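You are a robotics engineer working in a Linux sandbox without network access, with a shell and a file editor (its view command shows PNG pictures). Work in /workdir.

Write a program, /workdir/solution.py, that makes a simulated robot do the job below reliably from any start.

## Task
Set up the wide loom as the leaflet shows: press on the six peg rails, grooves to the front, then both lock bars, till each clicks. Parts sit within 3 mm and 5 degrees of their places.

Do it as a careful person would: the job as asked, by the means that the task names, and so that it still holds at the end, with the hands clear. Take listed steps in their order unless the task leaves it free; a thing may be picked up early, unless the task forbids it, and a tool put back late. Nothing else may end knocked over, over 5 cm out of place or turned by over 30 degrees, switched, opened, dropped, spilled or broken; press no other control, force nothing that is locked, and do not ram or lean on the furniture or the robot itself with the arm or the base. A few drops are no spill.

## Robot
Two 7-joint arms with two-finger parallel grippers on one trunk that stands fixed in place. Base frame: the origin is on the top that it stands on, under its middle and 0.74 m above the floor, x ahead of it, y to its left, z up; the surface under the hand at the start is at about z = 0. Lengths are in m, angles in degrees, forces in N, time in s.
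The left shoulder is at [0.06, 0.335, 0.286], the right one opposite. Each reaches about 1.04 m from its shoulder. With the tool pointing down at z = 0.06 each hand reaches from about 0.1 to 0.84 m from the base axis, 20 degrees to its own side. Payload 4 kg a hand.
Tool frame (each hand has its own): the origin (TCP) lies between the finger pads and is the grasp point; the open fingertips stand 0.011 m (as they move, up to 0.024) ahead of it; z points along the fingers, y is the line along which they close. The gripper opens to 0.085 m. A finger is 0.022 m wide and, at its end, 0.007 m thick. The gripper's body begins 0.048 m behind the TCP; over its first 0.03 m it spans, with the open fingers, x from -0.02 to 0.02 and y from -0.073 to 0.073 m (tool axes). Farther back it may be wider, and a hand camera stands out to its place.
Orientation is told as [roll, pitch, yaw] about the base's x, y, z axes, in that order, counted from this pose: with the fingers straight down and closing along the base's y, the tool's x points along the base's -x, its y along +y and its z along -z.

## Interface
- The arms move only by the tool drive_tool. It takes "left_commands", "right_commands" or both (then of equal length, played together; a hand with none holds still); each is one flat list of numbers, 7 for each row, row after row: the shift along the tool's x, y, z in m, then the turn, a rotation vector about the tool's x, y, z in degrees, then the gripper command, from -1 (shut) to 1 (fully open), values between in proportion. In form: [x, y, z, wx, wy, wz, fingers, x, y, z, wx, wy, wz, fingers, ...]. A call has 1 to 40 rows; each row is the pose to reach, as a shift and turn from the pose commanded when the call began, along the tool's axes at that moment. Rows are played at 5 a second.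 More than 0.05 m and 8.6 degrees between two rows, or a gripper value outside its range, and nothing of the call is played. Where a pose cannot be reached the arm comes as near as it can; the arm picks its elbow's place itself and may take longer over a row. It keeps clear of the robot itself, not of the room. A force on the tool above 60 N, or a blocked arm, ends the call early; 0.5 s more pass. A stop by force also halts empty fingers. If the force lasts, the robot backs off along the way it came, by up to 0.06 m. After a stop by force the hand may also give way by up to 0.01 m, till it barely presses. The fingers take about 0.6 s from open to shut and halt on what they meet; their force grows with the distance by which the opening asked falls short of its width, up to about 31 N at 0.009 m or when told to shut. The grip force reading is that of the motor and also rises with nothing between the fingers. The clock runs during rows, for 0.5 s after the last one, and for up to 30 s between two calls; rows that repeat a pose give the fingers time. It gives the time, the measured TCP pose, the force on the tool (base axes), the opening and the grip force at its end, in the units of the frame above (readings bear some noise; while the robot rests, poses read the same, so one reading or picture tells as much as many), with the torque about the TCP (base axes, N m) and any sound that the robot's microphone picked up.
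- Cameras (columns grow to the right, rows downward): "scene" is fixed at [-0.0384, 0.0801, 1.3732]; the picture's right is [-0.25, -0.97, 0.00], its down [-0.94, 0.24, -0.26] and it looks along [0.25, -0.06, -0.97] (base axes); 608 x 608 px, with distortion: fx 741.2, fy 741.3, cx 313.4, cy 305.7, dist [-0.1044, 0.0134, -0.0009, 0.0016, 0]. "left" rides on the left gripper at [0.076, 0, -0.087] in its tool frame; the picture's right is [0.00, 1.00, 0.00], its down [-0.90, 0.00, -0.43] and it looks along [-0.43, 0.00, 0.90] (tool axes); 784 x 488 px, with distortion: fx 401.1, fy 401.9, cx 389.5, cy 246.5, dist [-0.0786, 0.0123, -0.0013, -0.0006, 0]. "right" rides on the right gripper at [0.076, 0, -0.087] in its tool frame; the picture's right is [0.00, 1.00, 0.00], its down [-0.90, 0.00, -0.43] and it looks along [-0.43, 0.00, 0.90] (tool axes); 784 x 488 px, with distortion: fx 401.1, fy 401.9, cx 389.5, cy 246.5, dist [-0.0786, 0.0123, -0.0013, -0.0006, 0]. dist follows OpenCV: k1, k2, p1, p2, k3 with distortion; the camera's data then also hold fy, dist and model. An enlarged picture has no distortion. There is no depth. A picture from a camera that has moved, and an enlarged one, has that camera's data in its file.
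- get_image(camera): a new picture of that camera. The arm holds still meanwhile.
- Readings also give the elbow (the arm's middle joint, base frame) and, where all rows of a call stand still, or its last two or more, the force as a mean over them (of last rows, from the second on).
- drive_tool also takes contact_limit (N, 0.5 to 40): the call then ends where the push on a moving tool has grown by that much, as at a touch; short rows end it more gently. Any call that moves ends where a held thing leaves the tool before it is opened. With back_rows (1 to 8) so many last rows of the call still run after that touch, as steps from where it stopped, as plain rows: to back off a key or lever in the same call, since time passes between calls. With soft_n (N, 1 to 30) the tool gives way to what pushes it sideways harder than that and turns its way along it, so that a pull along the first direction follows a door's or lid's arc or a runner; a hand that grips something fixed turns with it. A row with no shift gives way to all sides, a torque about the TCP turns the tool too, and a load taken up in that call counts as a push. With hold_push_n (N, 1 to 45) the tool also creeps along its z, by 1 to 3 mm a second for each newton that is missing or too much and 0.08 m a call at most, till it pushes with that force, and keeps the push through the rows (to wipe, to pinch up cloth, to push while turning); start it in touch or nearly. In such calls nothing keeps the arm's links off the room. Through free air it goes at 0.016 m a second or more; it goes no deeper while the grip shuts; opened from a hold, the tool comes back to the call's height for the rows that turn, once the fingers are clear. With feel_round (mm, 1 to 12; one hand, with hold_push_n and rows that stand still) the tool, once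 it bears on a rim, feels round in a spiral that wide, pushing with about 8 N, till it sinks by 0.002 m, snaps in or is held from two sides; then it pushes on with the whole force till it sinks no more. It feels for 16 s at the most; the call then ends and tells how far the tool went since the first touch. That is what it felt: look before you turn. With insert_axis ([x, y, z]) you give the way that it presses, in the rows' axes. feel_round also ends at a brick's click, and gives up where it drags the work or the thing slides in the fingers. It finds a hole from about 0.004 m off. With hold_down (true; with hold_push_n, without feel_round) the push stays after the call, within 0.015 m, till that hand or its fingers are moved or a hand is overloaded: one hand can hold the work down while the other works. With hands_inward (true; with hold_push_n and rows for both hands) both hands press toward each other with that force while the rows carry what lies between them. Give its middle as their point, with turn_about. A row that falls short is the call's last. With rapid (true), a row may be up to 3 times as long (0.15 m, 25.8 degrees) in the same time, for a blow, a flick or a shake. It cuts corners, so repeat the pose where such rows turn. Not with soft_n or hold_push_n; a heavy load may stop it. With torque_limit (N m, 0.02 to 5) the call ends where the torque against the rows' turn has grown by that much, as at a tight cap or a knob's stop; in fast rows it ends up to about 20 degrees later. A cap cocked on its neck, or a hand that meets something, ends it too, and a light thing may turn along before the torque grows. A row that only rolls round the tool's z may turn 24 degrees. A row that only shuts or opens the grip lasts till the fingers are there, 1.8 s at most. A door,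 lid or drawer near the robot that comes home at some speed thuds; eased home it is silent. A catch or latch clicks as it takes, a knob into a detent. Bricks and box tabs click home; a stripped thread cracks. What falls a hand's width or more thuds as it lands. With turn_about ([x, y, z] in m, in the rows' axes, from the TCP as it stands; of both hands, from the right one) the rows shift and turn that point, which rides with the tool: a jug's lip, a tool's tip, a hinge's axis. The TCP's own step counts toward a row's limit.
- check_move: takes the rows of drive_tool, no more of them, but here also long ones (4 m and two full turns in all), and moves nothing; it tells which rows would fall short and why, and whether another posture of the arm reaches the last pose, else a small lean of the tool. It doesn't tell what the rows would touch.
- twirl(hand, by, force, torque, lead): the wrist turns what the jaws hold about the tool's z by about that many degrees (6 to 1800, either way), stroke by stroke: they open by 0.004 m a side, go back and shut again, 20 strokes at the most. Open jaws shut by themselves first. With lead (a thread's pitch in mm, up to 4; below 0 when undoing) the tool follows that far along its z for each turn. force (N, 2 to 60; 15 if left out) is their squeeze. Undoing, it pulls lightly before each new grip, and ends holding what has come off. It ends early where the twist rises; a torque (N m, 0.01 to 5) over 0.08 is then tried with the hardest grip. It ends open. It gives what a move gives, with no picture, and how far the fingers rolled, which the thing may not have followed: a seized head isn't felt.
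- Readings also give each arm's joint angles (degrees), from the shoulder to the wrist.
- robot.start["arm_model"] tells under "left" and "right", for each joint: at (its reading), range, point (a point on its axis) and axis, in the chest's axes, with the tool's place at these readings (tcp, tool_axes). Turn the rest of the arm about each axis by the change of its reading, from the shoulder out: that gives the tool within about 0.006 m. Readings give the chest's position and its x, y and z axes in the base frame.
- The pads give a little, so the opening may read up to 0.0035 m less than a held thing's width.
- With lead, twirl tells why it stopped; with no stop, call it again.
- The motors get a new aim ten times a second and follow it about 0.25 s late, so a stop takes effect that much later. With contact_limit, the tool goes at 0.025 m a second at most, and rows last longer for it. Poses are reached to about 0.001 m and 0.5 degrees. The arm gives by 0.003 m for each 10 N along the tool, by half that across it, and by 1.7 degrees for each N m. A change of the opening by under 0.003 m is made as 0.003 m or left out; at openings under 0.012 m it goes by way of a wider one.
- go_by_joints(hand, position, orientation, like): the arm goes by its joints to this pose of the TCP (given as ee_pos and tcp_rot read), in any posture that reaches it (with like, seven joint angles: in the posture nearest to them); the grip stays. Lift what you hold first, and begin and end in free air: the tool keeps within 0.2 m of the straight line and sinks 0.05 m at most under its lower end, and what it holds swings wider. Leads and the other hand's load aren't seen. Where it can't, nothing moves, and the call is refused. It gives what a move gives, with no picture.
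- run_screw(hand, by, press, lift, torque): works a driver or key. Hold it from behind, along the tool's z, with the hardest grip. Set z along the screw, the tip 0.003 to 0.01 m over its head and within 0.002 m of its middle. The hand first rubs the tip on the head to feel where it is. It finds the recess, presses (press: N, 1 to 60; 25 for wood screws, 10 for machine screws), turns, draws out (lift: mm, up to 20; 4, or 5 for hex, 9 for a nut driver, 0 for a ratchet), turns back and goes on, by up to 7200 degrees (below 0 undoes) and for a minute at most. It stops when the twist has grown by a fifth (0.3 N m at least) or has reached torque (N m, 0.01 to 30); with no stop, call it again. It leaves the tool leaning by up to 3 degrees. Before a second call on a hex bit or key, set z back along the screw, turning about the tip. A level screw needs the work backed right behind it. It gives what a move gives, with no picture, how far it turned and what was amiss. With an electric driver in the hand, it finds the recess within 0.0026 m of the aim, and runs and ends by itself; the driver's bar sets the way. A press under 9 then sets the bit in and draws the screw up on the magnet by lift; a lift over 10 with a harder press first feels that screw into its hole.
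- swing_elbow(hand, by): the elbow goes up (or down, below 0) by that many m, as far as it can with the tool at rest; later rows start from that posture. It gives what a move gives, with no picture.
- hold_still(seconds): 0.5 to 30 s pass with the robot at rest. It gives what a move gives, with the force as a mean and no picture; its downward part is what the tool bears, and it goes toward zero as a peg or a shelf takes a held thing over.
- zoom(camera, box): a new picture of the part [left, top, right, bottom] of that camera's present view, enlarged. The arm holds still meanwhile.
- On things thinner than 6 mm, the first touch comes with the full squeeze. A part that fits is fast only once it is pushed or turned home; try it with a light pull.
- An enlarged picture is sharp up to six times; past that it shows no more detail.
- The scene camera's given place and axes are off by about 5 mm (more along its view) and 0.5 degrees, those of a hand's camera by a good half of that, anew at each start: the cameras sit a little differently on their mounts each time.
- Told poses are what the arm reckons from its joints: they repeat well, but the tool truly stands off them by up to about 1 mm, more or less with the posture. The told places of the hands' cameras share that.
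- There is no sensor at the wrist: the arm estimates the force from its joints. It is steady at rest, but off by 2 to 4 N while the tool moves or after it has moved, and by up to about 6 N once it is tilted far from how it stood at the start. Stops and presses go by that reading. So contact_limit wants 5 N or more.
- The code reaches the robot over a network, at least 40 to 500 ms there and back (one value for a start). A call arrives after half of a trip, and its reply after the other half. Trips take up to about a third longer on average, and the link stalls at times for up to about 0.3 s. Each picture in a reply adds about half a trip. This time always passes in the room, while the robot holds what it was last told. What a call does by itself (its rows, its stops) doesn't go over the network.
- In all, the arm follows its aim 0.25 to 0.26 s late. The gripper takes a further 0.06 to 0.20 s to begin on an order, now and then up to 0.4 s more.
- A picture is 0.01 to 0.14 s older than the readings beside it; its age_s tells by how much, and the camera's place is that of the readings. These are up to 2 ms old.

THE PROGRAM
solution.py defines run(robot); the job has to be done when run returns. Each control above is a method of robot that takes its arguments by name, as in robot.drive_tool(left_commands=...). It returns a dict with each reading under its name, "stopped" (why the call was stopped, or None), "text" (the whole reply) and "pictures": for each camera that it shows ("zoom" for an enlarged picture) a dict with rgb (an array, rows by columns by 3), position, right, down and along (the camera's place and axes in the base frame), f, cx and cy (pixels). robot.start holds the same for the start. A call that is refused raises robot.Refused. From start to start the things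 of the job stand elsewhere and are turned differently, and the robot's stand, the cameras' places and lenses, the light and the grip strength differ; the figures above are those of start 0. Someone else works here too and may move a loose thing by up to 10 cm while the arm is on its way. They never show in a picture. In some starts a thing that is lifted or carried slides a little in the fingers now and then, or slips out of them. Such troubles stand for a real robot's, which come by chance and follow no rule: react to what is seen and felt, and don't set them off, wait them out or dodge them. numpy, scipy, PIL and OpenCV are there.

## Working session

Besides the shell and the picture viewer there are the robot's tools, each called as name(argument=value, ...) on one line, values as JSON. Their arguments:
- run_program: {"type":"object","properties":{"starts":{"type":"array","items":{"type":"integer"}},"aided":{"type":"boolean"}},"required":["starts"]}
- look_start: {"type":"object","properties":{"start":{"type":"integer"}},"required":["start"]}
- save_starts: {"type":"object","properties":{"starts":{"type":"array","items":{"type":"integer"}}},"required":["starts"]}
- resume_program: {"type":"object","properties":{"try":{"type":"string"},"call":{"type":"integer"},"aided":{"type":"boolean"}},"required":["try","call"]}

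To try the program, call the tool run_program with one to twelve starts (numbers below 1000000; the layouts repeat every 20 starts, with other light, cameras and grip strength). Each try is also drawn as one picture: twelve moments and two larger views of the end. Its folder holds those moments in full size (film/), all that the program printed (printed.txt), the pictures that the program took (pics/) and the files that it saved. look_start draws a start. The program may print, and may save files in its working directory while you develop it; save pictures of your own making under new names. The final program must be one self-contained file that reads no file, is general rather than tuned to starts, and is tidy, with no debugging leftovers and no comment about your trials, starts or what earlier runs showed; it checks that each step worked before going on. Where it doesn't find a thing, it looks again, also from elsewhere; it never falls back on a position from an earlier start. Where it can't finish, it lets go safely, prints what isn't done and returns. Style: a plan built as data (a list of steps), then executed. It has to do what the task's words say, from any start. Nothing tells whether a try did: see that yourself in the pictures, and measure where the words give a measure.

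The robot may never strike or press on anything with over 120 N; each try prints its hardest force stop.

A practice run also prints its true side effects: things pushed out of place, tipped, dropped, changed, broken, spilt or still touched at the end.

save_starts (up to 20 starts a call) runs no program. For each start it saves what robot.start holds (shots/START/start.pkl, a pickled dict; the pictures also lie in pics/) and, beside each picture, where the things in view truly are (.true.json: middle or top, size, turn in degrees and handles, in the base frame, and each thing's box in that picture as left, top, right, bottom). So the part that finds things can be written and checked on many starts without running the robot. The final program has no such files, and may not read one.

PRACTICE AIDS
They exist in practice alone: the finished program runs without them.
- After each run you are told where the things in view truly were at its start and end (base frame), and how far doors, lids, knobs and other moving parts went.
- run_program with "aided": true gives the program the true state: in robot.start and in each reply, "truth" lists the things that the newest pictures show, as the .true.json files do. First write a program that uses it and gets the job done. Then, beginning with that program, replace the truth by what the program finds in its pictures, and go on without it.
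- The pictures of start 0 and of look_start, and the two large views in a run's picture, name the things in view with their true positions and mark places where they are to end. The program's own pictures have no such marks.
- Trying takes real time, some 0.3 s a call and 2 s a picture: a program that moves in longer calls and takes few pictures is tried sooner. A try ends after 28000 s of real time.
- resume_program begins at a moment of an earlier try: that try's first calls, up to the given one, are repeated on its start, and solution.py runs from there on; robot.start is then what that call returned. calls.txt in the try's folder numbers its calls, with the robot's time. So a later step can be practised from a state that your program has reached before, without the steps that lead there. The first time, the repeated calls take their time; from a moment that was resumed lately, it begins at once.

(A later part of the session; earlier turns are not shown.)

```bash
cd /workdir && cat src/d_arm.py
```

```text
# ---------------------------------------------------------------- the arms

MIN_STRETCH, MAX_STRETCH = 0.255, 0.715     # shoulder to wrist
LEAST_SHOULDER_LEAN = np.radians(8)         # with the upper arm nearer to upright, the posture flips
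MOST_SWING = 60.0                           # of the third joint, which reads 0 with the elbow at its top
MOST_RESET = 100.0                          # of any joint while the tool is to stay where it is
ARM_RADIUS = 0.08
TRUNK_FRONT = 0.10
CARRY_HEIGHT = 0.105                        # of a carried part: its ends clear the loom even if it tips in the fingers
FULL_OPENING = 0.085
PRESS_STEP = 0.002
LIGHT_PUSH = 14.0
FINGER_SECTIONS = ((0, 11, 7.5), (6, 7, 12), (12, 11, 7.5), (14, 7, 13.3), (25, 11, 13.5), (36, 14, 14),
                   (45, 14, 28))   # distance from the tip, half width, thickness
HAND_CAMERA = block((60, 100), (-25, 25), (-110, -70))
HAND_BULK = np.vstack([HAND_CAMERA, block((-20, 20), (-73, 0, 73), (-48, -78)),
                       column(0, 0, [(42, -80), (48, -160), (52, -310)])])


def hand_points(opening):
    """Points on and in the gripper, in the tool frame."""
    tip, inner = fingertip_reach(opening) / MM, opening / 2 / MM
    fingers = [block(np.linspace(-half, half, 5), side * np.linspace(inner, inner + thickness, 4), (tip - back,))
               for side in (-1, 1) for back, half, thickness in FINGER_SECTIONS]
    return np.vstack(fingers + [HAND_BULK])


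class Trouble(Exception):
    """Something did not work out; the hand is to let go, look and try again."""


@dataclass
class Room:
    """What both arms share: the bounds to keep and what has been heard and felt."""
    front: float = 0.45         # foot of the leaflet that leans back behind the parts
    right: float = -0.48
    clicks: int = 0             # parts that clicked home, less those that popped out again
    lost_at: np.ndarray = None  # where a part was last let go or lost

    def past_front(self, points):
        return (points[:, 0] - self.front - 0.5 * points[:, 2]).max()

    def holds(self, points):
        return self.past_front(points) < 0.01 and points[:, 1].min() > self.right and points[:, 2].min() > 0.03

    def parking(self, side):
        return np.array([0.30, 0.68, 0.22] if side > 0 else [0.40, max(self.right + 0.13, -0.52), 0.22])


class Chain:
    """Kinematics of one arm, with its elbow kept up."""

    def __init__(self, model, chest):
        self.zero = np.array(model["at"], float)
        self.limits = np.array(model["range"], float)
        self.points = apply(chest, model["point"])
        axes = np.array(model["axis"], float) @ chest[:3, :3].T
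        self.axes = axes / np.linalg.norm(axes, axis=1)[:, None]
        self.tool = chest @ rigid(Rotation.from_matrix(np.array(model["tool_axes"]).T).as_matrix(), model["tcp"])
        self.shoulder = np.r_[self.points[0, :2], self.points[1, 2]]
        self.upper_arm, self.forearm = np.linalg.norm(self.points[[3, 5]] - self.points[[1, 3]], axis=1)
        self.wrist = apply(inverse(self.tool), self.points[5])
        self.roll_sense = np.sign(self.axes[6] @ -self.tool[:3, 2])

    def forward(self, angles):
        """Tool pose, joint points and joint axes at some joint angles."""
        turns = Rotation.from_rotvec(self.axes * np.radians(angles - self.zero)[:, None]).as_matrix()
        rotation, offset, points, axes = np.eye(3), np.zeros(3), [], []
        for point, axis, about in zip(self.points, self.axes, turns):
            points.append(rotation @ point + offset)
            axes.append(rotation @ axis)
            rotation = rotation @ about
            offset = points[-1] - rotation @ point
        return rigid(rotation, offset) @ self.tool, np.array(points), np.array(axes)

    def reach(self, pose):
        """The way from the shoulder to the wrist."""
        return apply(pose, self.wrist) - self.shoulder

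    def cramp(self, pose):
        """How far the wrist is inside the zone round the shoulder in which the arm folds up or flips."""
        reach = self.reach(pose)
        out, up = self.upper_arm * np.sin(LEAST_SHOULDER_LEAN), self.upper_arm * np.cos(LEAST_SHOULDER_LEAN)
        folded = np.sqrt(max(MIN_STRETCH ** 2 - reach[2] ** 2, 0))
        upright = out + np.sqrt(max(self.forearm ** 2 - (reach[2] - up) ** 2, 0))
        return max(max(folded, upright) - np.linalg.norm(reach[:2]), 0)

    def correction(self, angles, pose, free=1.0):
        """The least change of the free joints that leads toward a tool pose."""
        tool, points, axes = self.forward(angles)
        error = np.r_[pose[:3, 3] - tool[:3, 3], to_twist(pose @ inverse(tool))[3:]]
        slopes = np.c_[np.cross(axes, tool[:3, 3] - points), axes].T * free
        step = np.degrees(slopes.T @ np.linalg.solve(slopes @ slopes.T + 1e-5 * np.eye(6), error))
        return step / max(1.0, np.abs(step).max() / 25)

    def solve(self, pose):
        """Joint angles for a tool pose with the elbow at its top, or None."""
        reach = self.reach(pose)
        if not MIN_STRETCH < np.linalg.norm(reach) < MAX_STRETCH:
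            return None
        angles = np.array([heading(reach) * np.sign(self.axes[0, 2]), 30, 0, 105, 0, 50, 0])
        angles[6] = -self.roll_sense * heading((inverse(self.forward(angles)[0]) @ pose)[:3, 0])
        for _ in range(25):
            step = self.correction(angles, pose, np.arange(7) != 2)
            angles = wrap(angles + step)
            if np.abs(step).max() < 0.1:
                if abs(angles[4]) > 110:
                    angles[4:] = wrap(angles[4:] * [1, -1, 1] + [180, 0, 180])
                return angles
        return None


class Arm:
    """One arm with its gripper and hand camera."""

    def __init__(self, robot, name, room):
        self.robot, self.name, self.room = robot, name, room
        self.side = 1 if name == "left" else -1
        start = robot.start
        chest = rigid(np.array(start["chest axes"], float).T, start["chest position"])
        self.chain = Chain(start["arm_model"][name], chest)
        self.gains = white_balance(start["pictures"][name]["rgb"])
        self.mount_error = np.eye(4)
        self.asked_opening = FULL_OPENING
        self.load = None    # the part in the fingers, posed in the tool frame
        self.parked = False
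        self.shunned = []   # tool poses at which something went wrong
        self.read(start)

    def read(self, reply):
        rotation = Rotation.from_euler("xyz", reply[f"{self.name}_tcp_rot"], degrees=True).as_matrix()
        self.pose = rigid(rotation, reply[f"{self.name}_ee_pos"]) @ FINGERS_DOWN
        self.angles = np.array(reply[f"{self.name}_joint angles"], float)
        self.force = np.array(reply[f"{self.name}_ft_force"], float)
        self.opening = reply[f"{self.name}_gripper_width"]
        heard = str(reply.get("heard") or "")
        self.room.clicks += ("snap" in heard or "click" in heard) - ("pop" in heard)
        return reply

    def look(self):
        picture = self.robot.get_image(camera=self.name)["pictures"][self.name]
        return View(picture, self.gains, self.mount_error).without_fingers(self.pose, self.opening)

    def margins(self, angles):
        """By how much a posture keeps off the joints' ends, a far swing of the elbow, the side wall and the trunk."""
        elbow, wrist = self.chain.forward(angles)[1][[3, 5]]
        low, high = self.chain.limits.T
        return np.r_[angles - low - 3, high - 3 - angles, MOST_SWING - abs(angles[2]),
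                     min(elbow[1], wrist[1]) - ARM_RADIUS - self.room.right, wrist[0] - TRUNK_FRONT]

    def posture(self, pose):
        """Joint angles for a tool pose; None where the arm cannot or must not go."""
        near_other = np.linalg.norm(pose[:2, 3] - self.room.parking(-self.side)[:2]) < 0.24
        angles = self.chain.solve(pose) if self.room.holds(apply(pose, HAND_BULK)) and not near_other else None
        return angles if angles is not None and abs(angles[5]) > 10 and self.margins(angles).min() > 0 else None

    def strain(self, pose):
        """How awkward a tool pose is; infinite where there is no posture for it."""
        angles = self.posture(pose)
        if angles is None:
            return np.inf
        reach = self.chain.reach(pose)
        stretch, ahead, bend = np.linalg.norm(reach), (self.chain.shoulder + reach)[0] - TRUNK_FRONT, abs(angles[5])
        offs = (to_twist(inverse(pose) @ other) / spread([30, 30, 80], [20, 20, 20]) for other in self.shunned)
        return (3 * (angles[6] / 170) ** 6 + 40 * max(0.275 - stretch, 0) + 10 * max(stretch - 0.6, 0)
                + 0.05 * max(22 - bend, 0) + 0.05 * max(bend - 100, 0) + 0.7 * (angles[5] < 0)
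                + 60 * self.chain.cramp(pose) + 30 * max(0.04 - ahead, 0) + sum(2.5 * np.exp(-off @ off) for off in offs))

    def foresee(self, poses):
        """The postures along some poses, as far as the elbow and the joints stay in bounds.

        The robot reaches each pose by the least change of its joints, so its elbow wanders on the way.
        """
        postures, angles, least = [], self.angles, np.minimum(self.margins(self.angles), 0)
        for pose in poses:
            for _ in range(3):
                angles = angles + self.chain.correction(angles, pose)
            if (self.margins(angles) < least).any():
                break
            postures.append(angles)
        return postures

    def halts(self, start, goal):
        """How often the elbow has to be brought back while carrying a part between two poses; infinite if in vain."""
        stand_in, postures = copy.copy(self), []
        start, *arrival = [shift(z=CARRY_HEIGHT) @ start] + [shift(z=z) @ goal for z in np.linspace(CARRY_HEIGHT, 0, 4)]
        for count in range(3):
            stand_in.pose, stand_in.angles = start, self.posture(start)
            if stand_in.angles is None or postures and np.abs(stand_in.angles - postures[-1]).max() > MOST_RESET:
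                break
            poses = stand_in.route(arrival[0], 0.05)
            postures = stand_in.foresee(poses + arrival[1:])
            if len(postures) == len(poses + arrival[1:]):
                return count
            postures = postures[:len(poses)]
            start = poses[len(postures) - 1] if postures else start
        return np.inf

    def play(self, poses, opening=None, **options):
        """Drive through closely spaced tool poses in one call; returns why it stopped early, if it did."""
        if opening is not None:
            self.asked_opening = opening
        fingers = float(np.clip(2 * self.asked_opening / FULL_OPENING - 1, -1, 1))
        rows = []
        for pose in poses:
            twist = to_twist(inverse(self.pose) @ pose)
            rows += [*map(float, twist[:3]), *map(float, np.degrees(twist[3:])), fingers]
        self.parked = False
        try:
            stopped = self.read(self.robot.drive_tool(**{f"{self.name}_commands": rows}, **options))["stopped"]
        except self.robot.Refused as refusal:
            raise Trouble(f"a move of the {self.name} arm was refused: {refusal}")
        if self.load is not None and ("left the tool" in (stopped or "") or self.opening < 0.0025):
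            lost, self.load = self.load, None
            self.room.lost_at = (self.pose @ lost.pose)[:3, 3]
            raise Trouble(f"the {lost.colour} part slipped out of the fingers")
        return stopped

    def grip(self, opening):
        self.play([self.pose] * 3, opening)

    def straight_way(self, goal, angles, shares):
        """Poses straight toward a goal, turning the way that the wrist allows and bent round the shoulder."""
        start = self.pose
        swing = wrap(heading(goal[:3, 1]) - heading(start[:3, 1]))
        sweep = wrap(heading(self.chain.reach(goal)) - heading(self.chain.reach(start)))
        if angles is not None:
            swing += 360 * round((self.chain.roll_sense * (angles[6] - self.angles[6]) + sweep - swing) / 360)
        rest = to_twist(inverse(turn("z", swing) @ start) @ goal)[3:]
        cramps = [self.chain.cramp(pose) for pose in (start, goal)]
        for share in shares:
            pose = turn("z", share * swing) @ start @ from_twist(np.r_[0, 0, 0, share * rest])
            pose[:3, 3] = (1 - share) * start[:3, 3] + share * goal[:3, 3]
            if abs(sweep) > 5:
                outward = turn("z", heading(self.chain.reach(pose)))[:3, 0]
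                pose[:3, 3] += outward * max(self.chain.cramp(pose) - np.interp(share, (0, 1), cramps), 0)
            yield pose

    def joint_way(self, goal, angles, shares):
        """Poses toward a goal that lead the wrist through its stretched position to its other side."""
        model_error = to_twist(inverse(self.chain.forward(self.angles)[0]) @ self.pose)
        for share in shares:
            pose = self.chain.forward((1 - share) * self.angles + share * angles)[0] @ from_twist((1 - share) * model_error)
            pose[2, 3] = max(pose[2, 3], min(self.pose[2, 3], goal[2, 3]))
            yield pose

    def route(self, goal, step):
        """Evenly spaced poses on the way to a goal through free air, kept away from the leaflet."""
        far = np.abs(to_twist(inverse(self.pose) @ goal) / spread([60, 60, 200], [8, 8, 8])).max() > 1
        angles = self.chain.solve(goal) if far else None
        bends_over = angles is not None and angles[5] * self.angles[5] < 0
        way = list((self.joint_way if bends_over else self.straight_way)(goal, angles, np.linspace(0, 1, 41)))
        bulk = np.vstack([hand_points(self.opening)] + ([] if self.load is None else [self.load.points]))
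        allowed = max(0, *(self.room.past_front(apply(pose, bulk)) for pose in (self.pose, goal)))
        for pose in way:
            pose[0, 3] -= max(self.room.past_front(apply(pose, bulk)) - allowed, 0)
        twists = np.array([to_twist(inverse(a) @ b) for a, b in zip(way, way[1:])])
        travel, turning = np.linalg.norm(twists[:, :3], axis=1), np.degrees(np.linalg.norm(twists[:, 3:], axis=1))
        rows = np.r_[0, np.cumsum(np.maximum(travel / step + turning / 30, turning / 7.5) + 1e-6)]
        marks = np.interp(np.linspace(0, rows[-1], int(rows[-1]) + 2)[1:-1], rows, np.arange(len(way)))
        return [way[int(mark)] @ from_twist(twists[int(mark)] * (mark % 1)) for mark in marks] + [goal]

    def follow(self, poses, opening=None):
        """Drive along some poses; tells whether the arm got to their end."""
        stopped = self.play([*poses, poses[-1]], opening)
        if stopped:
            self.shunned.append(poses[-1])
            raise Trouble(f"the {self.name} arm was {stopped}")
        off = to_twist(inverse(self.pose) @ poses[-1])
        return np.linalg.norm(off[:3]) < 0.006 and np.linalg.norm(off[3:]) < 0.05

    def move(self, goal, opening=None):
        """Go to a pose in short legs, bringing the elbow back wherever the posture would leave its bounds."""
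        for _ in range(4):
            poses = self.route(goal, 0.035)
            while (leg := poses[:len(self.foresee(poses[:14]))]) and self.follow(leg, opening):
                poses = poses[len(leg):]
            if not poses:
                return
            self.straighten()
        self.shunned.append(goal)
        raise Trouble(f"the {self.name} arm fell short")

    def line(self, goal, step):
        """Evenly spaced poses on the straight line to a goal nearby."""
        twist = to_twist(inverse(self.pose) @ goal)
        rows = int(min(np.linalg.norm(twist[:3]) / step + np.degrees(np.linalg.norm(twist[3:])) / 5, 35)) + 1
        return [self.pose @ from_twist(twist * share) for share in np.linspace(0, 1, rows + 1)[1:]]

    def slide(self, goal, step=0.015):
        """A short, straight move close to things."""
        self.follow(self.line(goal, step))

    def rise_to(self, height, step=0.025):
        if self.pose[2, 3] < height - 0.003:
            self.slide(shift(z=height - self.pose[2, 3]) @ self.pose, step)

    def lower(self, goal):
        """Go down to a pose, stopping at a touch; returns the height that is left."""
        self.play(self.line(goal, 0.005) + [goal], contact_limit=9)
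        return self.pose[2, 3] - goal[2, 3]

    def press(self, height, rub, most):
        """Push straight down, rubbing round while the push is light, up to a click or a force; then ease off."""
        top, rest, clicks = self.pose[2, 3], self.force[2], self.room.clicks
        round_trip = [(rub * np.cos(a), rub * np.sin(a)) for a in np.radians(np.arange(0, 361, 45))] + [(0, 0)] * 2
        asked = height - PRESS_STEP
        stopped = self.play([shift(z=-asked * share) @ self.pose for share in np.linspace(0, 1, 9)[1:]])
        while not stopped and self.room.clicks <= clicks and self.force[2] - rest < most and asked < height + 0.02:
            places = round_trip if self.force[2] - rest < LIGHT_PUSH else [(0, 0)] * 3
            depths = np.minimum(np.linspace(0.3, 1.3, len(places)), 1) * PRESS_STEP
            stopped = self.play([shift(x, y, -depth) @ self.pose for (x, y), depth in zip(places, depths)])
            asked += PRESS_STEP
            log('press', round((top - self.pose[2, 3] - height) * 1e3, 1), self.force, self.room.clicks)
        ease = asked - (top - self.pose[2, 3]) - 0.0015
        if not stopped and ease > 0:
            self.play([shift(z=ease * share) @ self.pose for share in (0.4, 0.8, 1, 1)])

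    def rest_pose(self):
        place = self.room.parking(self.side)
        return pointing_down(place, heading(place - self.chain.shoulder) + 180)

    def straighten(self):
        """Bring the elbow back to its top, with the tool staying about where it is if the arm allows."""
        self.rise_to(0.14)
        for height in (self.pose[2, 3], 0.26):
            self.rise_to(height)
            pose = shift(x=-max(self.room.past_front(apply(self.pose, HAND_BULK)) + 0.02, 0)) @ self.pose
            angles = self.posture(pose)
            if angles is not None and np.abs(angles - self.angles).max() < MOST_RESET:
                break
        else:
            pose = self.rest_pose()
        orientation = Rotation.from_matrix((pose @ FINGERS_DOWN)[:3, :3]).as_euler("xyz", degrees=True)
        log('straighten', self.name, self.angles, self.pose, pose, self.load is not None)
        try:
            self.read(self.robot.go_by_joints(hand=self.name, position=pose[:3, 3].tolist(),
                                              orientation=orientation.tolist(), like=self.chain.solve(pose).tolist()))
        except self.robot.Refused as refusal:
            print(f"the {self.name} arm keeps its posture: {refusal}")

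    def settle_at(self, goal, opening=None):
        """Go to a pose and arrive with the elbow near its top."""
        self.move(goal, opening)
        if abs(self.angles[2]) > 25:
            self.straighten()
            self.move(goal)
```

```bash
cd /workdir && cat src/e_plan.py
```

```text
# ---------------------------------------------------------------- choosing grips

LEANS = (0, 7, -7, 14, -14, 20, -20)
FLIPS = (np.eye(4), END_FOR_END)
STAND_UP_SWING = 60     # past the tipping point, so that the part drops onto its foot


@dataclass
class Grip:
    """The tool's pose in a part's frame, the width that is squeezed and the opening to come in with."""
    pose: np.ndarray
    width: float
    opening: float
    cost: float = 0.0
    slack: float = 0.004    # by how much the fingers may close on another width


@dataclass
class Transfer:
    """Which arm takes a part how, and the pose that the part is to get."""
    arm: Arm
    grip: Grip
    goal: np.ndarray
    cost: float


class Boxes:
    """Obstacles, given as pairs of a pose and a box's corners."""

    def __init__(self, boxes):
        self.frames = np.array([inverse(pose)[:3] for pose, _ in boxes])
        self.lows, self.highs = (np.array([end(corners, 0) for _, corners in boxes])[..., None] for end in (np.min, np.max))
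        self.top = max(apply(pose, corners)[:, 2].max() for pose, corners in boxes)

    def clearance(self, points, horizon=0.025):
        """Least distance from some points to a box, up to a horizon; below 0 inside."""
        local = self.frames[..., :3] @ points[points[:, 2] < self.top + horizon].T + self.frames[..., 3:]
        outside = np.maximum(self.lows - local, local - self.highs)
        distances = np.linalg.norm(np.maximum(outside, 0), axis=1) + np.minimum(outside.max(1), 0)
        return distances.min(initial=horizon)

    def crowding(self, tool, opening):
        """The cost of coming down to a tool pose with too little room for the hand."""
        hand = apply(tool, np.vstack([hand_points(opening), hand_points(opening + 0.003)]))
        gap = self.clearance(np.vstack([hand + rise * UP for rise in (0, 0.008, 0.016, 0.03)]), 0.0008)
        return 3000 * (0.0008 - gap) + 8000 * max(-gap, 0)


def pinch(frame, floor, width, place, lean):
    """A grip across a frame's x from above, with its camera to the frame's -y and its tips at a height."""
    lowest_corner = 0.011 * abs(np.sin(np.radians(lean)))
    return (frame @ shift(0, -place, floor + lowest_corner) @ turn("x", -lean)
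            @ pointing_down((0, 0, fingertip_reach(width)), 90))


def upright_grips(kind):
    """Grips across an upright part, off its middle so that the camera sees its near end."""
    for flip, lean, (rank, place), margin in itertools.product(
            FLIPS, LEANS, enumerate(kind.grip_places), (0.012, 0.006)):
        pose = pinch(np.eye(4), kind.grip_floor, kind.grip_width, place, lean)
        ahead, _, depth = apply(inverse(pose), [0, -kind.length / 2, 0.005])
        out_of_sight = max(ahead - 0.076 - 0.125 * depth, 0)
        yield Grip(flip @ pose, kind.grip_width, kind.grip_width + margin,
                   0.06 * abs(lean) + 1.0 * rank + (margin < 0.01) + 300 * out_of_sight)


def lengthwise_grips(part):
    """Grips on the pegs or handle of a part that lies on its side, with the camera on their side.

    Only the pads' edges take the pegs' tops: the thicker middle of a finger would wedge between two pegs.
    """
    kind, up = part.kind, np.sign(part.pose[2, 0])
    axes = np.c_[[0, 0, 1], [0, up, 0], [-up, 0, 0]]
    for rank, (middle, width) in enumerate(kind.side_grips):
        height = fingertip_reach(width) + 0.0024 - kind.width / 2
        yield Grip(rigid(axes, (up * height, middle, kind.height + 0.0068)), width, width + 0.004, 0.5 * (rank // 2))


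def rough_grips(part):
    """Grips across a part on whichever of its sides is uppermost, anywhere along it and at any depth."""
    skew = wrap(part.roll - part.side)
    for flip, place in itertools.product(FLIPS, np.arange(-0.09, 0.091, 0.01)):
        frame = turn("y", -part.side) @ flip
        points = apply(inverse(frame), part.kind.points)
        section = points[np.abs(points[:, 1] + place) < 0.012]
        for rise in (0.0015, 0.0055, 0.0088, 0.0105, 0.0135, 0.0175):
            floor = section[:, 2].min() + rise
            near, held = section[section[:, 2] > floor - 0.001], section[section[:, 2] > floor + 0.003]
            held = held[np.abs(held[:, 1] + place) < 0.007]
            if not len(held) or np.ptp(held[:, 0]) < max(np.ptp(near[:, 0]) - 0.001, 0.007):
                continue
            width, middle = np.ptp(near[:, 0]), (near[:, 0].min() + near[:, 0].max()) / 2
            for lean, back, margin in itertools.product((0, 10, -10, 20, -20), {0, round(skew / 12) * 12}, (0.012, 0.005)):
                tips = frame @ shift(middle, 0, floor) @ turn("y", -back * flip[0, 0])
                yield Grip(pinch(tips, 0, width, place, lean), width, width + margin,
                           0.06 * abs(lean) + 0.04 * abs(back) + 20 * abs(place - 0.01) + 80 * rise + (margin < 0.01),
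                           slack=0.02)


def best_transfer(arms, pose, grips, goals, obstacles, dearest):
    """The cheapest way to take a part from a pose to one of some (pose, cost) goals; None if all are too dear."""
    best, goals = Transfer(None, None, None, dearest), sorted(goals, key=lambda goal: goal[1])
    for grip in sorted(grips, key=lambda g: g.cost):
        if grip.cost >= best.cost:
            break
        start = pose @ grip.pose
        at_start = grip.cost + obstacles.crowding(start, grip.opening)
        for arm in arms if at_start < best.cost else ():
            taking = at_start + arm.strain(start) + 0.2 * arm.parked + 0.5 * np.linalg.norm(arm.chain.reach(start))
            for goal, cost in goals:
                if taking + cost >= best.cost:
                    break
                total = taking + cost + arm.strain(goal @ grip.pose)
                if total < best.cost:
                    total += obstacles.crowding(goal @ grip.pose, grip.width + 0.005)
                if total < best.cost:
                    total += 1.5 * arm.halts(start, goal @ grip.pose)
                if total < best.cost:
                    best = Transfer(arm, grip, goal, total)
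    return best if best.arm is not None else None
```

```bash
cd /workdir && sed -n 1,310p src/f_job.py
```

```text
# ---------------------------------------------------------------- the job

NARROW = 0.024          # opening that leaves the hand camera a free view to both sides
GROOVE_PROOF = 25.0     # evidence needed for a rail's direction
PRESS_IN_HAND, PRESS_ON_TOP = 28.0, 38.0    # newtons
ALL_ROUND = range(0, 360, 30)
TRIES = 12


class Job:
    """What is known of the plate and the parts, and the steps that work on them."""

    def __init__(self, robot):
        self.robot = robot
        self.room = Room()
        self.arms = [Arm(robot, name, self.room) for name in ("right", "left")]
        self.scene_gains = white_balance(robot.start["pictures"]["scene"]["rgb"])
        self.plate = None
        self.boards = []
        self.loose = []
        self.seated = []
        self.spots = []     # level places on the boards where rails lay

    # ---- what is where

    def at_seat(self, seat):
        return Part(seat.colour, self.plate @ seat.pose)

    def parts(self, but=None):
        """The seated and the loose parts."""
        return ([self.at_seat(seat) for seat in self.seated if seat is not but]
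                + [part for part in self.loose if part is not but])

    def loom_shape(self):
        return PLATE + [solid for seat in self.seated for solid in moved(KINDS[seat.colour].shape, seat.pose)]

    def obstacles(self, but, with_supports=True):
        boxes = [(self.plate, hull) for hull in PLATE_HULLS]
        boxes += [(part.pose, hull) for part in self.parts(but) for hull in part.kind.hulls]
        if with_supports:
            boxes += [(np.eye(4), TABLE_HULL)] + [(board, BOARD_HULL) for board in self.boards]
            if but.snag is not None:
                boxes.append((shift(z=but.snag - but.pose[2, 3]) @ levelled(but.pose), SNAG_HULL))
        return Boxes(boxes)

    def bodies(self, colour=None):
        """Convex pieces of the known parts, or of those of one colour."""
        return [piece for part in self.parts() if colour in (None, part.colour)
                for piece in pieces(part.kind.shape, part.pose)]

    def clear_view(self, view, part, but=None):
        """A view without the other parts that may hide a part or blend into it."""
        level = part.lowest + 0.005
        return view.without([piece for other in self.parts(but or part) for piece in pieces(other.kind.shape, other.pose)
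                             if other.colour == part.colour or piece[:, 2].max() > level])

    def on_loom(self, part):
        return Boxes([(self.plate, OVER_PLATE)]).clearance(part.points) < 0

    def missing(self, colour):
        """How many parts of a colour are neither seated nor known to lie somewhere."""
        return sum(seat.colour == colour for seat in SEATS) - sum(part.colour == colour for part in self.parts())

    def scene(self):
        return View(self.robot.get_image(camera="scene")["pictures"]["scene"], self.scene_gains)

    # ---- moving the hands about

    def park(self, arm):
        if not arm.parked:
            arm.rise_to(0.13)
            arm.settle_at(arm.rest_pose(), NARROW if arm.load is None else None)
            arm.parked = True

    def use(self, arm):
        """Get the other arm out of the way and this one above everything."""
        for other in self.arms:
            if other is not arm:
                self.park(other)
        arm.rise_to(0.085)

    def look_at(self, point, height, yaws=ALL_ROUND, aside=0.0, arms=None):
        """A view from a hand whose camera has a point in the free upper part of its picture; None if out of reach."""
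        target, options = shift(*point[:2]), []
        for arm, yaw, extra, lean in itertools.product(arms or self.arms, yaws, (0, 0.04, 0.08), (0, 10, 20)):
            pose = pointing_down((0, 0, height + extra), yaw) @ shift(x=0.36 * (height + extra + 0.07) - 0.076)
            pose = shift(*turn("z", yaws[0])[:3, 1] * aside) @ pose
            outward = turn("z", heading(target[:3, 3] - arm.chain.shoulder))
            pose = target @ outward @ turn("y", lean) @ inverse(outward) @ pose
            turning = abs(wrap(yaw - heading(-arm.pose[:3, 0])))
            options.append((20 * extra + 0.03 * lean + 0.3 * arm.parked + 0.003 * turning
                            + 2 * np.linalg.norm(arm.chain.reach(pose)), arm, pose))
        best = (np.inf, None, None)
        for cost, arm, pose in sorted(options, key=lambda option: option[0]):
            if cost < best[0]:
                best = min(best, (cost + arm.strain(pose), arm, pose), key=lambda option: option[0])
        _, arm, pose = best
        if arm is None:
            return None
        self.use(arm)
        arm.move(pose, NARROW if arm.load is None else None)
        return arm.look()

    # ---- finding the plate and the parts

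    def see_plate(self, view):
        """Update the plate's pose from a view; tells whether it was found."""
        shape = self.loom_shape()
        result = None
        if self.plate is not None:
            view = view.without([piece for part in self.loose for piece in pieces(part.kind.shape, part.pose)])
            flat = levelled(self.plate)
            flat[2, 3] = PLATE_TOP
            result = fit(shape, [view], flat, spread([5, 5, 1], [0.25, 0.25, 2]))
        if result is None or not result.holds(0.7, 150):
            others = [r for r in (result, find_plate(view, shape)) if r is not None and r.holds(0.6, 150)]
            result = min(others, key=lambda r: r.misfit, default=None)
        log('plate', result, result and result.pose)
        if result is not None:
            self.plate = result.pose
        return result is not None

    def seek_plate(self, arms=None):
        """Look for the plate where it was, where the scene camera shows mint, and then all over."""
        def places():
            if self.plate is not None:
                yield self.plate[:2, 3]
            patch = mint_patch(self.scene())
            if patch is not None:
                yield patch.mean(0)
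            yield from ((0.30, y) for y in (0.1, -0.1, 0.3))

        for place, height in ((p, h) for p in places() for h in (0.18, 0.26)):
            view = self.look_at(place, height, arms=arms)
            if view is None:
                continue
            for arm in arms or ():
                if arm.load is not None:
                    view = view.without(pieces(arm.load.kind.shape, arm.pose @ arm.load.pose), 6)
            if self.see_plate(view):
                return view
        raise Trouble("the plate is nowhere to be seen")

    def take_stock(self, view):
        """Strike off loose parts that are gone from a view, and add those that are new in it."""
        for part in list(self.loose):
            result = fit(part.kind.shape, [self.clear_view(view, part)], part.pose, spread([3, 3, 2], [1, 4, 2]), (6, 3, 2))
            if result.points > 100 and not result.holds(0.55):
                self.loose.remove(part)
        for colour in KINDS:
            arrows = pieces([solid for solid in PLATE if solid.colour == colour], self.plate)
            for strip in strips(view, colour, self.bodies(colour) + arrows):
                part = identify(view.without(self.bodies(colour)), colour, strip)
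                if part is None:
                    continue
                clear = self.clear_view(view, part)
                result = fit(part.kind.shape, [clear], part.pose, ANYHOW, (5, 3, 2))
                log('new', colour, result, result.pose)
                if result.holds(0.72, 120):
                    self.loose.append(Part(colour, result.pose, stray=bool(self.spots)))
                    settle(self.loose[-1], [clear])

    def search(self, colour):
        """Look round until every loose part of a colour is accounted for."""
        def places():
            if self.room.lost_at is not None:
                yield self.room.lost_at, 0.18, ALL_ROUND
            for arm in self.arms:
                self.park(arm)
            hints = [strip for strip in strips(self.scene(), colour, self.bodies(colour))
                     if strip[0][0] < self.room.front + 0.03 and strip[2] > 0.06]
            for middle, angle, _ in sorted(hints, key=lambda s: abs(s[2] - KINDS[colour].length))[:3]:
                yield middle, 0.15, (angle + 90, angle - 90)
                yield middle, 0.15, (angle, angle + 180)
            for yaws in ((180, 150, 210), (90, -90)):
                for aside in (0.0, -0.2, 0.2, -0.36, 0.36):
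                    yield (0.30, self.plate[1, 3] + aside), 0.22, yaws

        for place, height, yaws in places():
            view = self.look_at(place, height, yaws)
            if view is not None:
                self.see_plate(view)
                self.take_stock(view)
            if self.missing(colour) <= 0:
                break
        self.room.lost_at = None

    def examine(self, part):
        """Measure a part from both sides and, for an upright rail, tell which way its grooves face."""
        kind, whole, views, evidence, misses = part.kind, [], [], 0.0, 0
        axis = heading(part.pose[:3, 1])
        for aside, yaws in ((0.11, (axis, axis + 180)), (-0.11, (axis, axis + 180)),
                            (0.0, (axis + 90,)), (0.0, (axis - 90,)), (0.0, (axis + 45, axis - 135))):
            view = self.look_at(part.pose[:3, 3], 0.11 + max(part.lowest, LEVELS[1]), yaws, aside)
            if view is None:
                continue
            whole.append(view)
            view = self.clear_view(view, part)
            result = refit(part, views[-1:] + [view])
            log('examining', result, inverse(part.pose) @ result.pose)
            if result.holds(0.6):
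                views.append(view)
                part.pose = result.pose
            elif result.points > 80:
                misses += 1
                if misses > 1 or result.match < 0.35:
                    self.loose.remove(part)
                    self.room.lost_at = part.pose[:3, 3]
                    raise Trouble(f"a {part.colour} part is no longer where it was")
            needs_front = kind.has_front and part.side == 0
            evidence = sum(groove_evidence(kind, view, part.pose) for view in views if needs_front)
            if len(views) >= 2 and (abs(evidence) > GROOVE_PROOF or not needs_front):
                break
        if not views:
            raise Trouble(f"no hand can get a view of a {part.colour} part")
        part.pose = fit(kind.shape, views[-2:], part.pose @ FLIPS[int(evidence < 0)], ANYHOW, (4, 3, 2)).pose
        settle(part, views[-2:])
        log('examined', part.colour, len(views), round(evidence), part.pose)
        self.measure_neighbours(part, whole[-2:])

    def measure_neighbours(self, part, views):
        """Measure again the loose parts that lie close enough to a part to be in the fingers' way."""
        bounds = Boxes([(part.pose, hull) for hull in part.kind.hulls])
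        for other in self.loose:
            if other is not part and bounds.clearance(other.points, 0.04) < 0.04:
                clear = [self.clear_view(view, other) for view in views]
                result = refit(other, clear)
                log('neighbour', other.colour, result, other.pose, result.pose)
                if result.holds(0.6, 200):
                    other.pose = result.pose
                    settle(other, clear)

    # ---- taking and putting down

    def see_load(self, arm):
        """Measure how the part sits in the fingers; returns the view with that part left out."""
        kind, view = arm.load.kind, arm.look()
        held = arm.pose @ arm.load.pose
        clear = [self.clear_view(view, Part(arm.load.colour, held))]
        result = fit(kind.shape, clear, held, spread([1.5, 6, 2], [3, 0.2, 1]), (30, 12, 5, 3, 2))
        slide = to_twist(inverse(held) @ result.pose)
        if not result.holds(0.8) or np.abs(slide).max() > 0.05 or np.abs(slide[:3]).max() > 0.004:
            for pitch, along in itertools.product((0, -10, 10, -22, 22), (0, -0.012, 0.012)):
                other = fit(kind.shape, clear, held @ shift(y=along) @ turn("x", pitch),
                            spread([2, 8, 4], [5, 1, 2]), (40, 20, 10, 5, 3, 2))
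                if other.points > 80 and other.misfit < result.misfit - 0.08:
                    result = other
        log('load', result, inverse(held) @ result.pose, arm.opening)
        if not result.holds(0.55, 60):
            raise Trouble(f"the {arm.load.colour} part is not in the fingers as it was taken")
        arm.load.pose = inverse(arm.pose) @ result.pose
        return view.without(pieces(kind.shape, result.pose), 3)

    def pick(self, part, transfer):
        """Look once more from close by, grip the part and lift it."""
        arm, grip = transfer.arm, transfer.grip
        self.use(arm)
        above = shift(z=0.05) @ part.pose @ grip.pose
        arm.settle_at(shift(z=max(0.09 - above[2, 3], 0)) @ above, grip.opening)
        result = fit(part.kind.shape, [self.clear_view(arm.look(), part)], part.pose, ON_LEVEL)
        log('pick', arm.name, result, inverse(part.pose) @ result.pose, grip.pose, grip.width, grip.cost, transfer.cost)
        if result.points > 60:
            if result.match < 0.55 or np.linalg.norm(result.pose[:3, 3] - part.pose[:3, 3]) > 0.006:
                arm.shunned.append(part.pose @ grip.pose)
                raise Trouble(f"a {part.colour} part is not under the hand as expected")
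            part.pose = result.pose
        goal = part.pose @ grip.pose
        arm.slide(shift(z=0.03) @ goal)
        if arm.lower(goal) > 0.003:
            part.snag = apply(arm.pose, hand_points(grip.opening))[:, 2].min()
            raise Trouble("the fingers met something on the way down")
        arm.grip(0)
        log('grip', arm.opening, arm.pose[:3, 3] - goal[:3, 3], arm.force)
        if arm.opening < 0.004 or abs(arm.opening - grip.width) > grip.slack:
            arm.shunned.append(goal)
            raise Trouble(f"the fingers did not close on the {part.colour} part as planned")
        self.loose.remove(part)
        arm.load = Part(part.colour, inverse(grip.pose))
        arm.rise_to(arm.pose[2, 3] + max(CARRY_HEIGHT - part.lowest, 0.04), step=0.015)

    def release(self, arm, margin):
        """Open a little and draw the fingers out along themselves."""
        self.room.lost_at = (arm.pose @ arm.load.pose)[:3, 3]
        arm.load = None
        arm.grip(arm.opening + margin)
        arm.slide(arm.pose @ shift(z=-0.045), 0.012)
        arm.rise_to(0.09)

    def put_down(self, arm, goal, margin=0.010):
        """Carry the held part to a free place and leave it there."""
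        tool = goal @ inverse(arm.load.pose)
        arm.move(shift(z=CARRY_HEIGHT - LEVELS[1]) @ tool)
        arm.lower(shift(z=0.0007) @ tool)
        self.release(arm, margin)

    def free_spots(self, part, roll):
        """(pose, cost) of the places on the boards where a part fits, resting with a roll about its length."""
        kind, spots = part.kind, [(spot, 1.0) for spot in self.spots]
        if abs(part.pose[2, 1]) < 1e-3 and abs(part.lowest - LEVELS[1]) < 1e-3:
            middle = apply(part.pose, [0, 0, kind.height / 2])
            spots.append((shift(*middle[:2], LEVELS[1]) @ rigid(levelled(part.pose)[:3, :3]), 0.0))
        rolled = turn("y", roll) @ shift(z=-kind.height / 2)
        rolled = shift(z=-Part(part.colour, rolled).lowest) @ rolled
        obstacles, goals = self.obstacles(part, with_supports=False), []
        for (spot, cost), flip, across, along in itertools.product(
                spots, FLIPS, (0, -0.012, 0.012, -0.024, 0.024), (0, 0.02)):
            goal = spot @ flip @ shift(across, along) @ rolled
            gap = obstacles.clearance(apply(goal, kind.points))
```

```bash
cd /workdir && sed -n 311,600p src/f_job.py; cat dev/log.py; cat dev/show.sh
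```

```text
            if gap > 0.006:
                goals.append((goal, cost + 20 * (abs(across) + abs(along)) + 150 * max(0.022 - gap, 0)))
        return goals

    def stand_up(self, part):
        """Take a part that lies on its side by its pegs or handle and tip it onto its foot, if there is room."""
        goals = self.free_spots(part, np.sign(part.side) * (90 - STAND_UP_SWING))
        transfer = best_transfer(self.arms, part.pose, lengthwise_grips(part), goals, self.obstacles(part), 8)
        if transfer is not None:
            print(f"standing up a {part.colour} part")
            self.pick(part, transfer)
            self.put_down(transfer.arm, transfer.goal, 0.005)
        return transfer is not None

    def next_grips(self, part, seat):
        """(arm, grip in the part's frame, cost) for the step that follows once a part lies flat."""
        if abs(part.side) == 90:
            return [(arm, next(lengthwise_grips(part)).pose, 0.0) for arm in self.arms]
        if part.side == 0 and part.colour == seat.colour:
            grips = [grip for grip in upright_grips(part.kind) if grip.cost < 1.1 and grip.opening > grip.width + 0.01]
            options = [(arm, grip.pose, grip.cost + arm.strain(self.at_seat(seat).pose @ grip.pose))
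                       for arm in self.arms for grip in grips]
            return [option for option in options if np.isfinite(option[2])]
        return []

    def shift_part(self, part, seat):
        """Take a part however it lies and put it down flat at a free place that suits the next step."""
        onward = self.next_grips(part, seat)
        goals = [(goal, cost + min([5] + [more + arm.strain(goal @ grip) for arm, grip, more in onward]))
                 for goal, cost in self.free_spots(part, np.clip(part.side, -145, 145))
                 if np.linalg.norm((goal - part.pose)[:2, 3]) > 0.03]
        transfer = best_transfer(self.arms, part.pose, rough_grips(part), goals, self.obstacles(part), 30)
        if transfer is None:
            part.snag = None
            raise Trouble(f"no hand can get hold of a {part.colour} part")
        print(f"moving a {part.colour} part to a better place")
        self.pick(part, transfer)
        self.put_down(transfer.arm, transfer.goal)

    def set_aside(self, arm):
        """Put the held part down at a free place, rolled as it is or flat; tells whether there is such a place."""
        arm.rise_to(0.13)
        part, tool = Part(arm.load.colour, arm.pose @ arm.load.pose), inverse(arm.load.pose)
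        obstacles = self.obstacles(part)
        goals = [(goal, cost + arm.strain(goal @ tool) + obstacles.crowding(goal @ tool, arm.opening + 0.005))
                 for roll in (part.roll, part.side) for goal, cost in self.free_spots(part, roll)]
        goal, cost = min(goals, key=lambda option: option[1], default=(None, np.inf))
        if cost < 30:
            self.put_down(arm, goal, 0.006)
        return cost < 30

    def let_go(self):
        """After trouble: put down whatever a hand still holds, and lift the hands clear."""
        for arm, elsewhere in itertools.product(self.arms, (True, False)):
            try:
                if arm.load is None and arm.asked_opening == 0 and arm.pose[2, 3] < 0.08:
                    arm.grip(arm.opening + 0.008)
                elif arm.load is not None and not (elsewhere and self.set_aside(arm)):
                    arm.lower(shift(z=-apply(arm.pose, arm.load.points)[:, 2].min()) @ arm.pose)
                    self.release(arm, 0.010)
                arm.rise_to(0.10)
            except Trouble as trouble:
                print(f"while letting go: {trouble}")

    # ---- pressing on

    def plan_seating(self, part, seat):
        goals = [(self.plate @ seat.pose @ flip, 0.0) for flip in FLIPS[:1 if part.kind.has_front else 2]]
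        return best_transfer(self.arms, part.pose, upright_grips(part.kind), goals, self.obstacles(part), 12)

    def choose_part(self, seat):
        """The part to deal with next: one that is in the way or astray, else by the shortest ways to the seats."""
        parts = [part for part in self.loose if part.colour == seat.colour]
        first = [part for part in self.loose if self.on_loom(part)] or [part for part in parts if part.stray]
        if first:
            return max(first, key=lambda part: part.pose[2, 3])
        if not parts:
            raise Trouble(f"no loose {seat.colour} part is to be seen")
        seats = [seat] + [s for s in SEATS if s.colour == seat.colour and s is not seat and s not in self.seated]
        places = [self.at_seat(s).pose[:3, 3] for s in seats]

        def way(part, place):
            shoulders = [arm.chain.shoulder for arm in self.arms
                         if np.linalg.norm((part.pose[:3, 3] - arm.chain.shoulder)[:2]) < 0.6]
            cramped = min((max(0.28 - np.linalg.norm((place - shoulder)[:2]), 0) for shoulder in shoulders), default=0)
            return np.sum((part.pose[:3, 3] - place) ** 2) + 2 * cramped

        return min(itertools.permutations(parts),
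                   key=lambda order: sum(way(part, place) for part, place in zip(order, places)))[0]

    def fetch(self, seat):
        """Bring a part for a seat above it, setting parts right first if need be; returns the arm that holds it."""
        for _ in range(5):
            if self.missing(seat.colour) > 0:
                self.search(seat.colour)
            part = self.choose_part(seat)
            self.examine(part)
            ready = part.colour == seat.colour and tilt(part.pose) < 20
            transfer = self.plan_seating(part, seat) if ready else None
            if transfer is not None:
                self.pick(part, transfer)
                transfer.arm.move(shift(z=CARRY_HEIGHT - transfer.goal[2, 3]) @ transfer.goal @ transfer.grip.pose)
                return transfer.arm
            if not (abs(part.pose[2, 0]) > 0.9 and self.stand_up(part)):
                self.shift_part(part, seat)
            self.search(part.colour)
        raise Trouble(f"a {seat.colour} part could not be set upright within reach")

    def line_up(self, arm, seat):
        """Bring the held part just above its seat, going by pictures that show both; returns its height."""
        kind = arm.load.kind
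        for number in range(10):
            view = self.see_load(arm)
            if not self.see_plate(view):
                self.seek_plate([arm])
            held, goal = arm.pose @ arm.load.pose, self.at_seat(seat).pose
            if not kind.has_front and held[:3, 1] @ goal[:3, 1] < 0:
                goal = goal @ END_FOR_END
            ends = apply(inverse(goal) @ held, [[0, -kind.length / 2, 0], [0, kind.length / 2, 0]])
            off = np.abs(np.r_[ends[:, 0], ends[:, 1].mean()]).max()
            log('line up', round(off * 1e3, 2), inverse(goal) @ held)
            if off < 0.001 + 0.0001 * number and np.abs(ends[:, 2] - kind.hover).max() < 0.004:
                return ends[:, 2].mean()
            tool = goal @ inverse(arm.load.pose)
            if not np.isfinite(arm.strain(tool)):
                raise Trouble(f"the {seat.name} is out of reach with this grip")
            if off > 0.008 or ends[:, 2].mean() > CARRY_HEIGHT:
                arm.rise_to(arm.pose[2, 3] + CARRY_HEIGHT - held[2, 3])
                arm.move(shift(z=CARRY_HEIGHT - goal[2, 3]) @ tool)
            elif arm.lower(shift(z=kind.hover) @ tool) > 0.004:
                arm.rise_to(arm.pose[2, 3] + 0.012)
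        raise Trouble(f"the {seat.name} could not be lined up")

    def push_home(self, seat):
        """Press with shut fingertips on a part that stands in its seat; tells whether it stands there."""
        part = self.at_seat(seat)
        top = part.pose @ shift(0, part.kind.press_place, part.kind.height)
        options = [(arm, pinch(top @ flip, 0, 0, 0, lean), 0.1 * abs(lean) + 0.3 * arm.parked)
                   for arm in self.arms for flip in FLIPS for lean in LEANS]
        arm, tool, _ = min(options, key=lambda option: option[0].strain(option[1]) + option[2])
        self.use(arm)
        arm.move(shift(z=0.05) @ tool, 0)
        result = fit(part.kind.shape, [self.clear_view(arm.look(), part, seat)], part.pose, spread([3, 3, 3], [2, 3, 2]))
        off = to_twist(inverse(part.pose) @ result.pose)
        log('push', result, inverse(part.pose) @ result.pose)
        if result.points > 60 and (result.match < 0.55 or np.abs(off[:2]).max() > 0.003 or tilt(result.pose) > 10):
            return False
        arm.slide(shift(z=0.012) @ tool, 0.012)
        arm.press(0.012, 0.0015, PRESS_ON_TOP)
        arm.rise_to(0.10)
        return True

    # ---- the steps of the plan

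    def calibrate(self, name):
        """Find a hand camera's mounting error by viewing the plate from four sides."""
        arm = next(arm for arm in self.arms if arm.name == name)
        self.seek_plate([arm])
        sightings = []
        facing = heading(self.plate[:3, 3] - arm.chain.shoulder) + 180
        for swing, height, aside in ((-105, 0.16, 0.04), (-35, 0.13, -0.04), (35, 0.17, 0.04), (105, 0.14, -0.04)):
            view = self.look_at(self.plate[:3, 3], height, [facing + swing], aside, [arm])
            result = view and fit(self.loom_shape(), [view], self.plate, spread([10, 10, 8], [1, 1, 2]), (24, 12, 6, 3, 2))
            if result and not result.holds(0.7, 150):
                result = find_plate(view, self.loom_shape())
            if result:
                log('sighting', result)
                sightings.append((view.told, inverse(view.pose) @ result.pose))
        if len(sightings) < 3:
            raise Trouble(f"the {name} camera got too few views of the plate")
        mount_error, plate, disagreement = solve_mount(sightings)
        log('mount', name, mount_error, plate, disagreement * 1e3)
        if disagreement > 0.0025:
            raise Trouble(f"the {name} camera's views of the plate disagree")
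        arm.mount_error, self.plate = mount_error, plate

    def survey(self, name):
        """Note the parts and their board on one hand's side of the plate."""
        arm, views = next(arm for arm in self.arms if arm.name == name), []
        for aside in (0.16, 0.36):
            view = self.look_at((0.33, self.plate[1, 3] + arm.side * aside), 0.24, (180, 150, 210), arms=[arm])
            if view is not None:
                self.take_stock(view)
                views.append(view)
        board = find_board(views, [part for part in self.loose if arm.side * (part.pose - self.plate)[1, 3] > 0])
        if board is not None:
            self.boards.append(board)

    def count_parts(self):
        """Make sure that every part is found, and note the room that they mark out."""
        for colour in KINDS:
            if self.missing(colour) > 0:
                self.search(colour)
            if self.missing(colour) > 0:
                raise Trouble(f"a {colour} part is nowhere to be seen")
        places = np.array([part.pose[:3, 3] for part in self.loose])
        self.room.front = max(self.room.front, places[:, 0].max() + 0.03)
        self.room.right = min(self.room.right, np.sort(places[:, 1])[:len(places) // 2].mean() - 0.36)
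        self.arms[0].parked = False
        self.spots = [shift(z=LEVELS[1] - part.pose[2, 3]) @ levelled(part.pose)
                      for part in self.loose if part.kind.has_front]

    def press_on(self, seat):
        """Fetch a part of the seat's colour and press it down until it clicks."""
        if seat in self.seated:
            return
        arm = self.fetch(seat)
        clicks = self.room.clicks
        try:
            arm.press(self.line_up(arm, seat), 0.0015, PRESS_IN_HAND)
            if self.room.clicks <= clicks:
                arm.rise_to(arm.pose[2, 3] + arm.load.kind.hover, step=0.004)
                arm.press(self.line_up(arm, seat), 0.003, PRESS_IN_HAND)
            self.release(arm, 0.006)
            if self.room.clicks <= clicks:
                self.push_home(seat)
        finally:
            if self.room.clicks > clicks:
                self.room.clicks, self.room.lost_at = clicks + 1, None
                self.seated.append(seat)
                print(f"{seat.name}: clicked home")
        if seat not in self.seated:
            raise Trouble(f"the {seat.name} did not click")

    def secure(self, seats):
        """If a part was heard to pop out, find it among some seats and press it home again."""
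        for seat in seats:
            if seat in self.seated and self.room.clicks < len(self.seated) and not self.push_home(seat):
                self.seated.remove(seat)
                self.room.lost_at = self.at_seat(seat).pose[:3, 3]
            self.press_on(seat)

    def inspect(self):
        """Measure every part against its place on the plate."""
        view = self.seek_plate()
        for seat in SEATS:
            part = self.at_seat(seat)
            result = fit(part.kind.shape, [self.clear_view(view, part, seat)], part.pose, spread([2, 2, 1], [1, 1, 2]), (6, 3, 2))
            off = to_twist(inverse(part.pose) @ result.pose)
            gap, angle = np.linalg.norm(off[:3]), np.degrees(np.linalg.norm(off[3:]))
            verdict = "in place" if result.holds(0.55, 40) and gap < 0.003 and angle < 5 else "NOT confirmed"
            print(f"{seat.name}: {verdict} ({gap / MM:.1f} mm, {angle:.1f} degrees off)")

    def clear_hands(self):
        for arm in self.arms:
            self.park(arm)


RAIL_SEATS = [seat for colour in ("pink", "blue") for seat in SEATS if seat.colour == colour]
BAR_SEATS = [seat for seat in SEATS if seat.colour == "purple"]
PLAN = [
    ("calibrate the right camera", Job.calibrate, "right"),
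    ("survey the right side", Job.survey, "right"),
    ("calibrate the left camera", Job.calibrate, "left"),
    ("survey the left side", Job.survey, "left"),
    ("count the parts", Job.count_parts),
    *((f"press on the {seat.name}", Job.press_on, seat) for seat in RAIL_SEATS),
    ("make sure that the rails hold", Job.secure, RAIL_SEATS),
    *((f"press on the {seat.name}", Job.press_on, seat) for seat in BAR_SEATS),
    ("make sure that the lock bars hold", Job.secure, BAR_SEATS),
    ("inspect the loom", Job.inspect),
    ("clear the hands", Job.clear_hands),
]


def attempt(job, name, action, *arguments):
    """Carry out one step, letting go and starting it afresh after trouble; tells whether it got done."""
    for _ in range(TRIES):
        try:
            action(job, *arguments)
        except Trouble as trouble:
            print(f"{name}: {trouble}")
            job.let_go()
        else:
            for arm in job.arms:
                arm.shunned.clear()
            return True
    return False


def run(robot):
    job = Job(robot)
    for number, step in enumerate(PLAN):
        if not attempt(job, *step):
            attempt(job, *PLAN[-1])
            print("Not done: " + "; ".join(name for name, *_ in PLAN[number:]))
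            return
    print("The loom is set up.")


import time as _t, warnings as _w
_w.simplefilter('ignore')
def _f(x):
    if isinstance(x, Fit): return f'[m{x.match:.2f} q{x.misfit:.2f} n{x.points}]'
    if isinstance(x, np.ndarray) and x.shape == (4, 4):
        e = Rotation.from_matrix(x[:3, :3]).as_euler('ZXY', degrees=True)
        return '<%.1f %.1f %.1f|y%.1f p%.1f r%.1f>' % (*(x[:3, 3] * 1e3), *e)
    if isinstance(x, np.ndarray): return str(np.round(x, 4).tolist())
    if isinstance(x, float): return '%.4g' % x
    return str(x)
_clock = [0, 0]; _elbow = [9, 9]
import builtins as _b
def _file(*a):
    if _clock[1]:
        with open('log.txt', 'a') as f: _b.print(*a, file=f)
    elif not _quiet: _b.print(*a)
_quiet = False
def log(*a): _file(' ', '%.0f#%d' % tuple(_clock), *map(_f, a))
def print(*a):
    _file(*a)
    if _clock[1] and not any(k in str(a[0]) for k in ('clicked home', ': in place')): _b.print(str(a[0])[:170], *a[1:])
_read = Arm.read
def _r(self, reply):
    _clock[0] = reply['clock']
    r = _read(self, reply)
    if 'hardest' in reply['text'] and not _elbow[2:]: _elbow.append('HARD'); log('HARD', reply['text'][-300:])
    if self.name == 'right': _elbow[0] = min(_elbow[0], reply['right_elbow'][1])
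    _elbow[1] = min(_elbow[1], reply[self.name + '_elbow'][2])
    extra = {k: v for k, v in reply.items() if not k.startswith(('left_', 'right_', 'chest', 'clock', 'text', 'pictures', 'truth', 'arm_model')) and v and "hardest" not in k and "joints allow" not in k and "stops so far" not in k and not k.startswith("stopped in")}
    if extra and extra != {'heard': 'snap'} or extra and 0: log('REPLY', self.name, extra, self.pose[:3, 3], self.angles)
    return r
Arm.read = _r
_run = run
def run(robot):
    class Count:
        Refused = robot.Refused
        start = robot.start
        def __getattr__(self, n):
            def call(**k):
                _clock[1] += 1
                return getattr(robot, n)(**k)
            return call
    _run(Count())
    print('cpu', round(_t.process_time(), 1), 'elbow', _elbow)
#!/bin/bash
# usage: show.sh run [from] [to]
f=$(find /workdir/runs/$1 -name log.txt | head -1); [ -z "$f" ] && f=/workdir/runs/$1/printed.txt
sed -e "s/, 'stopped in row[^}]*}/}/" -e 's/; the commanded pose[^}]*}/}/' -e 's/; the commanded pose.*)$/)/' $f | cut -c1-${W:-200} | sed -n "${2:-1},${3:-9999}p"
```

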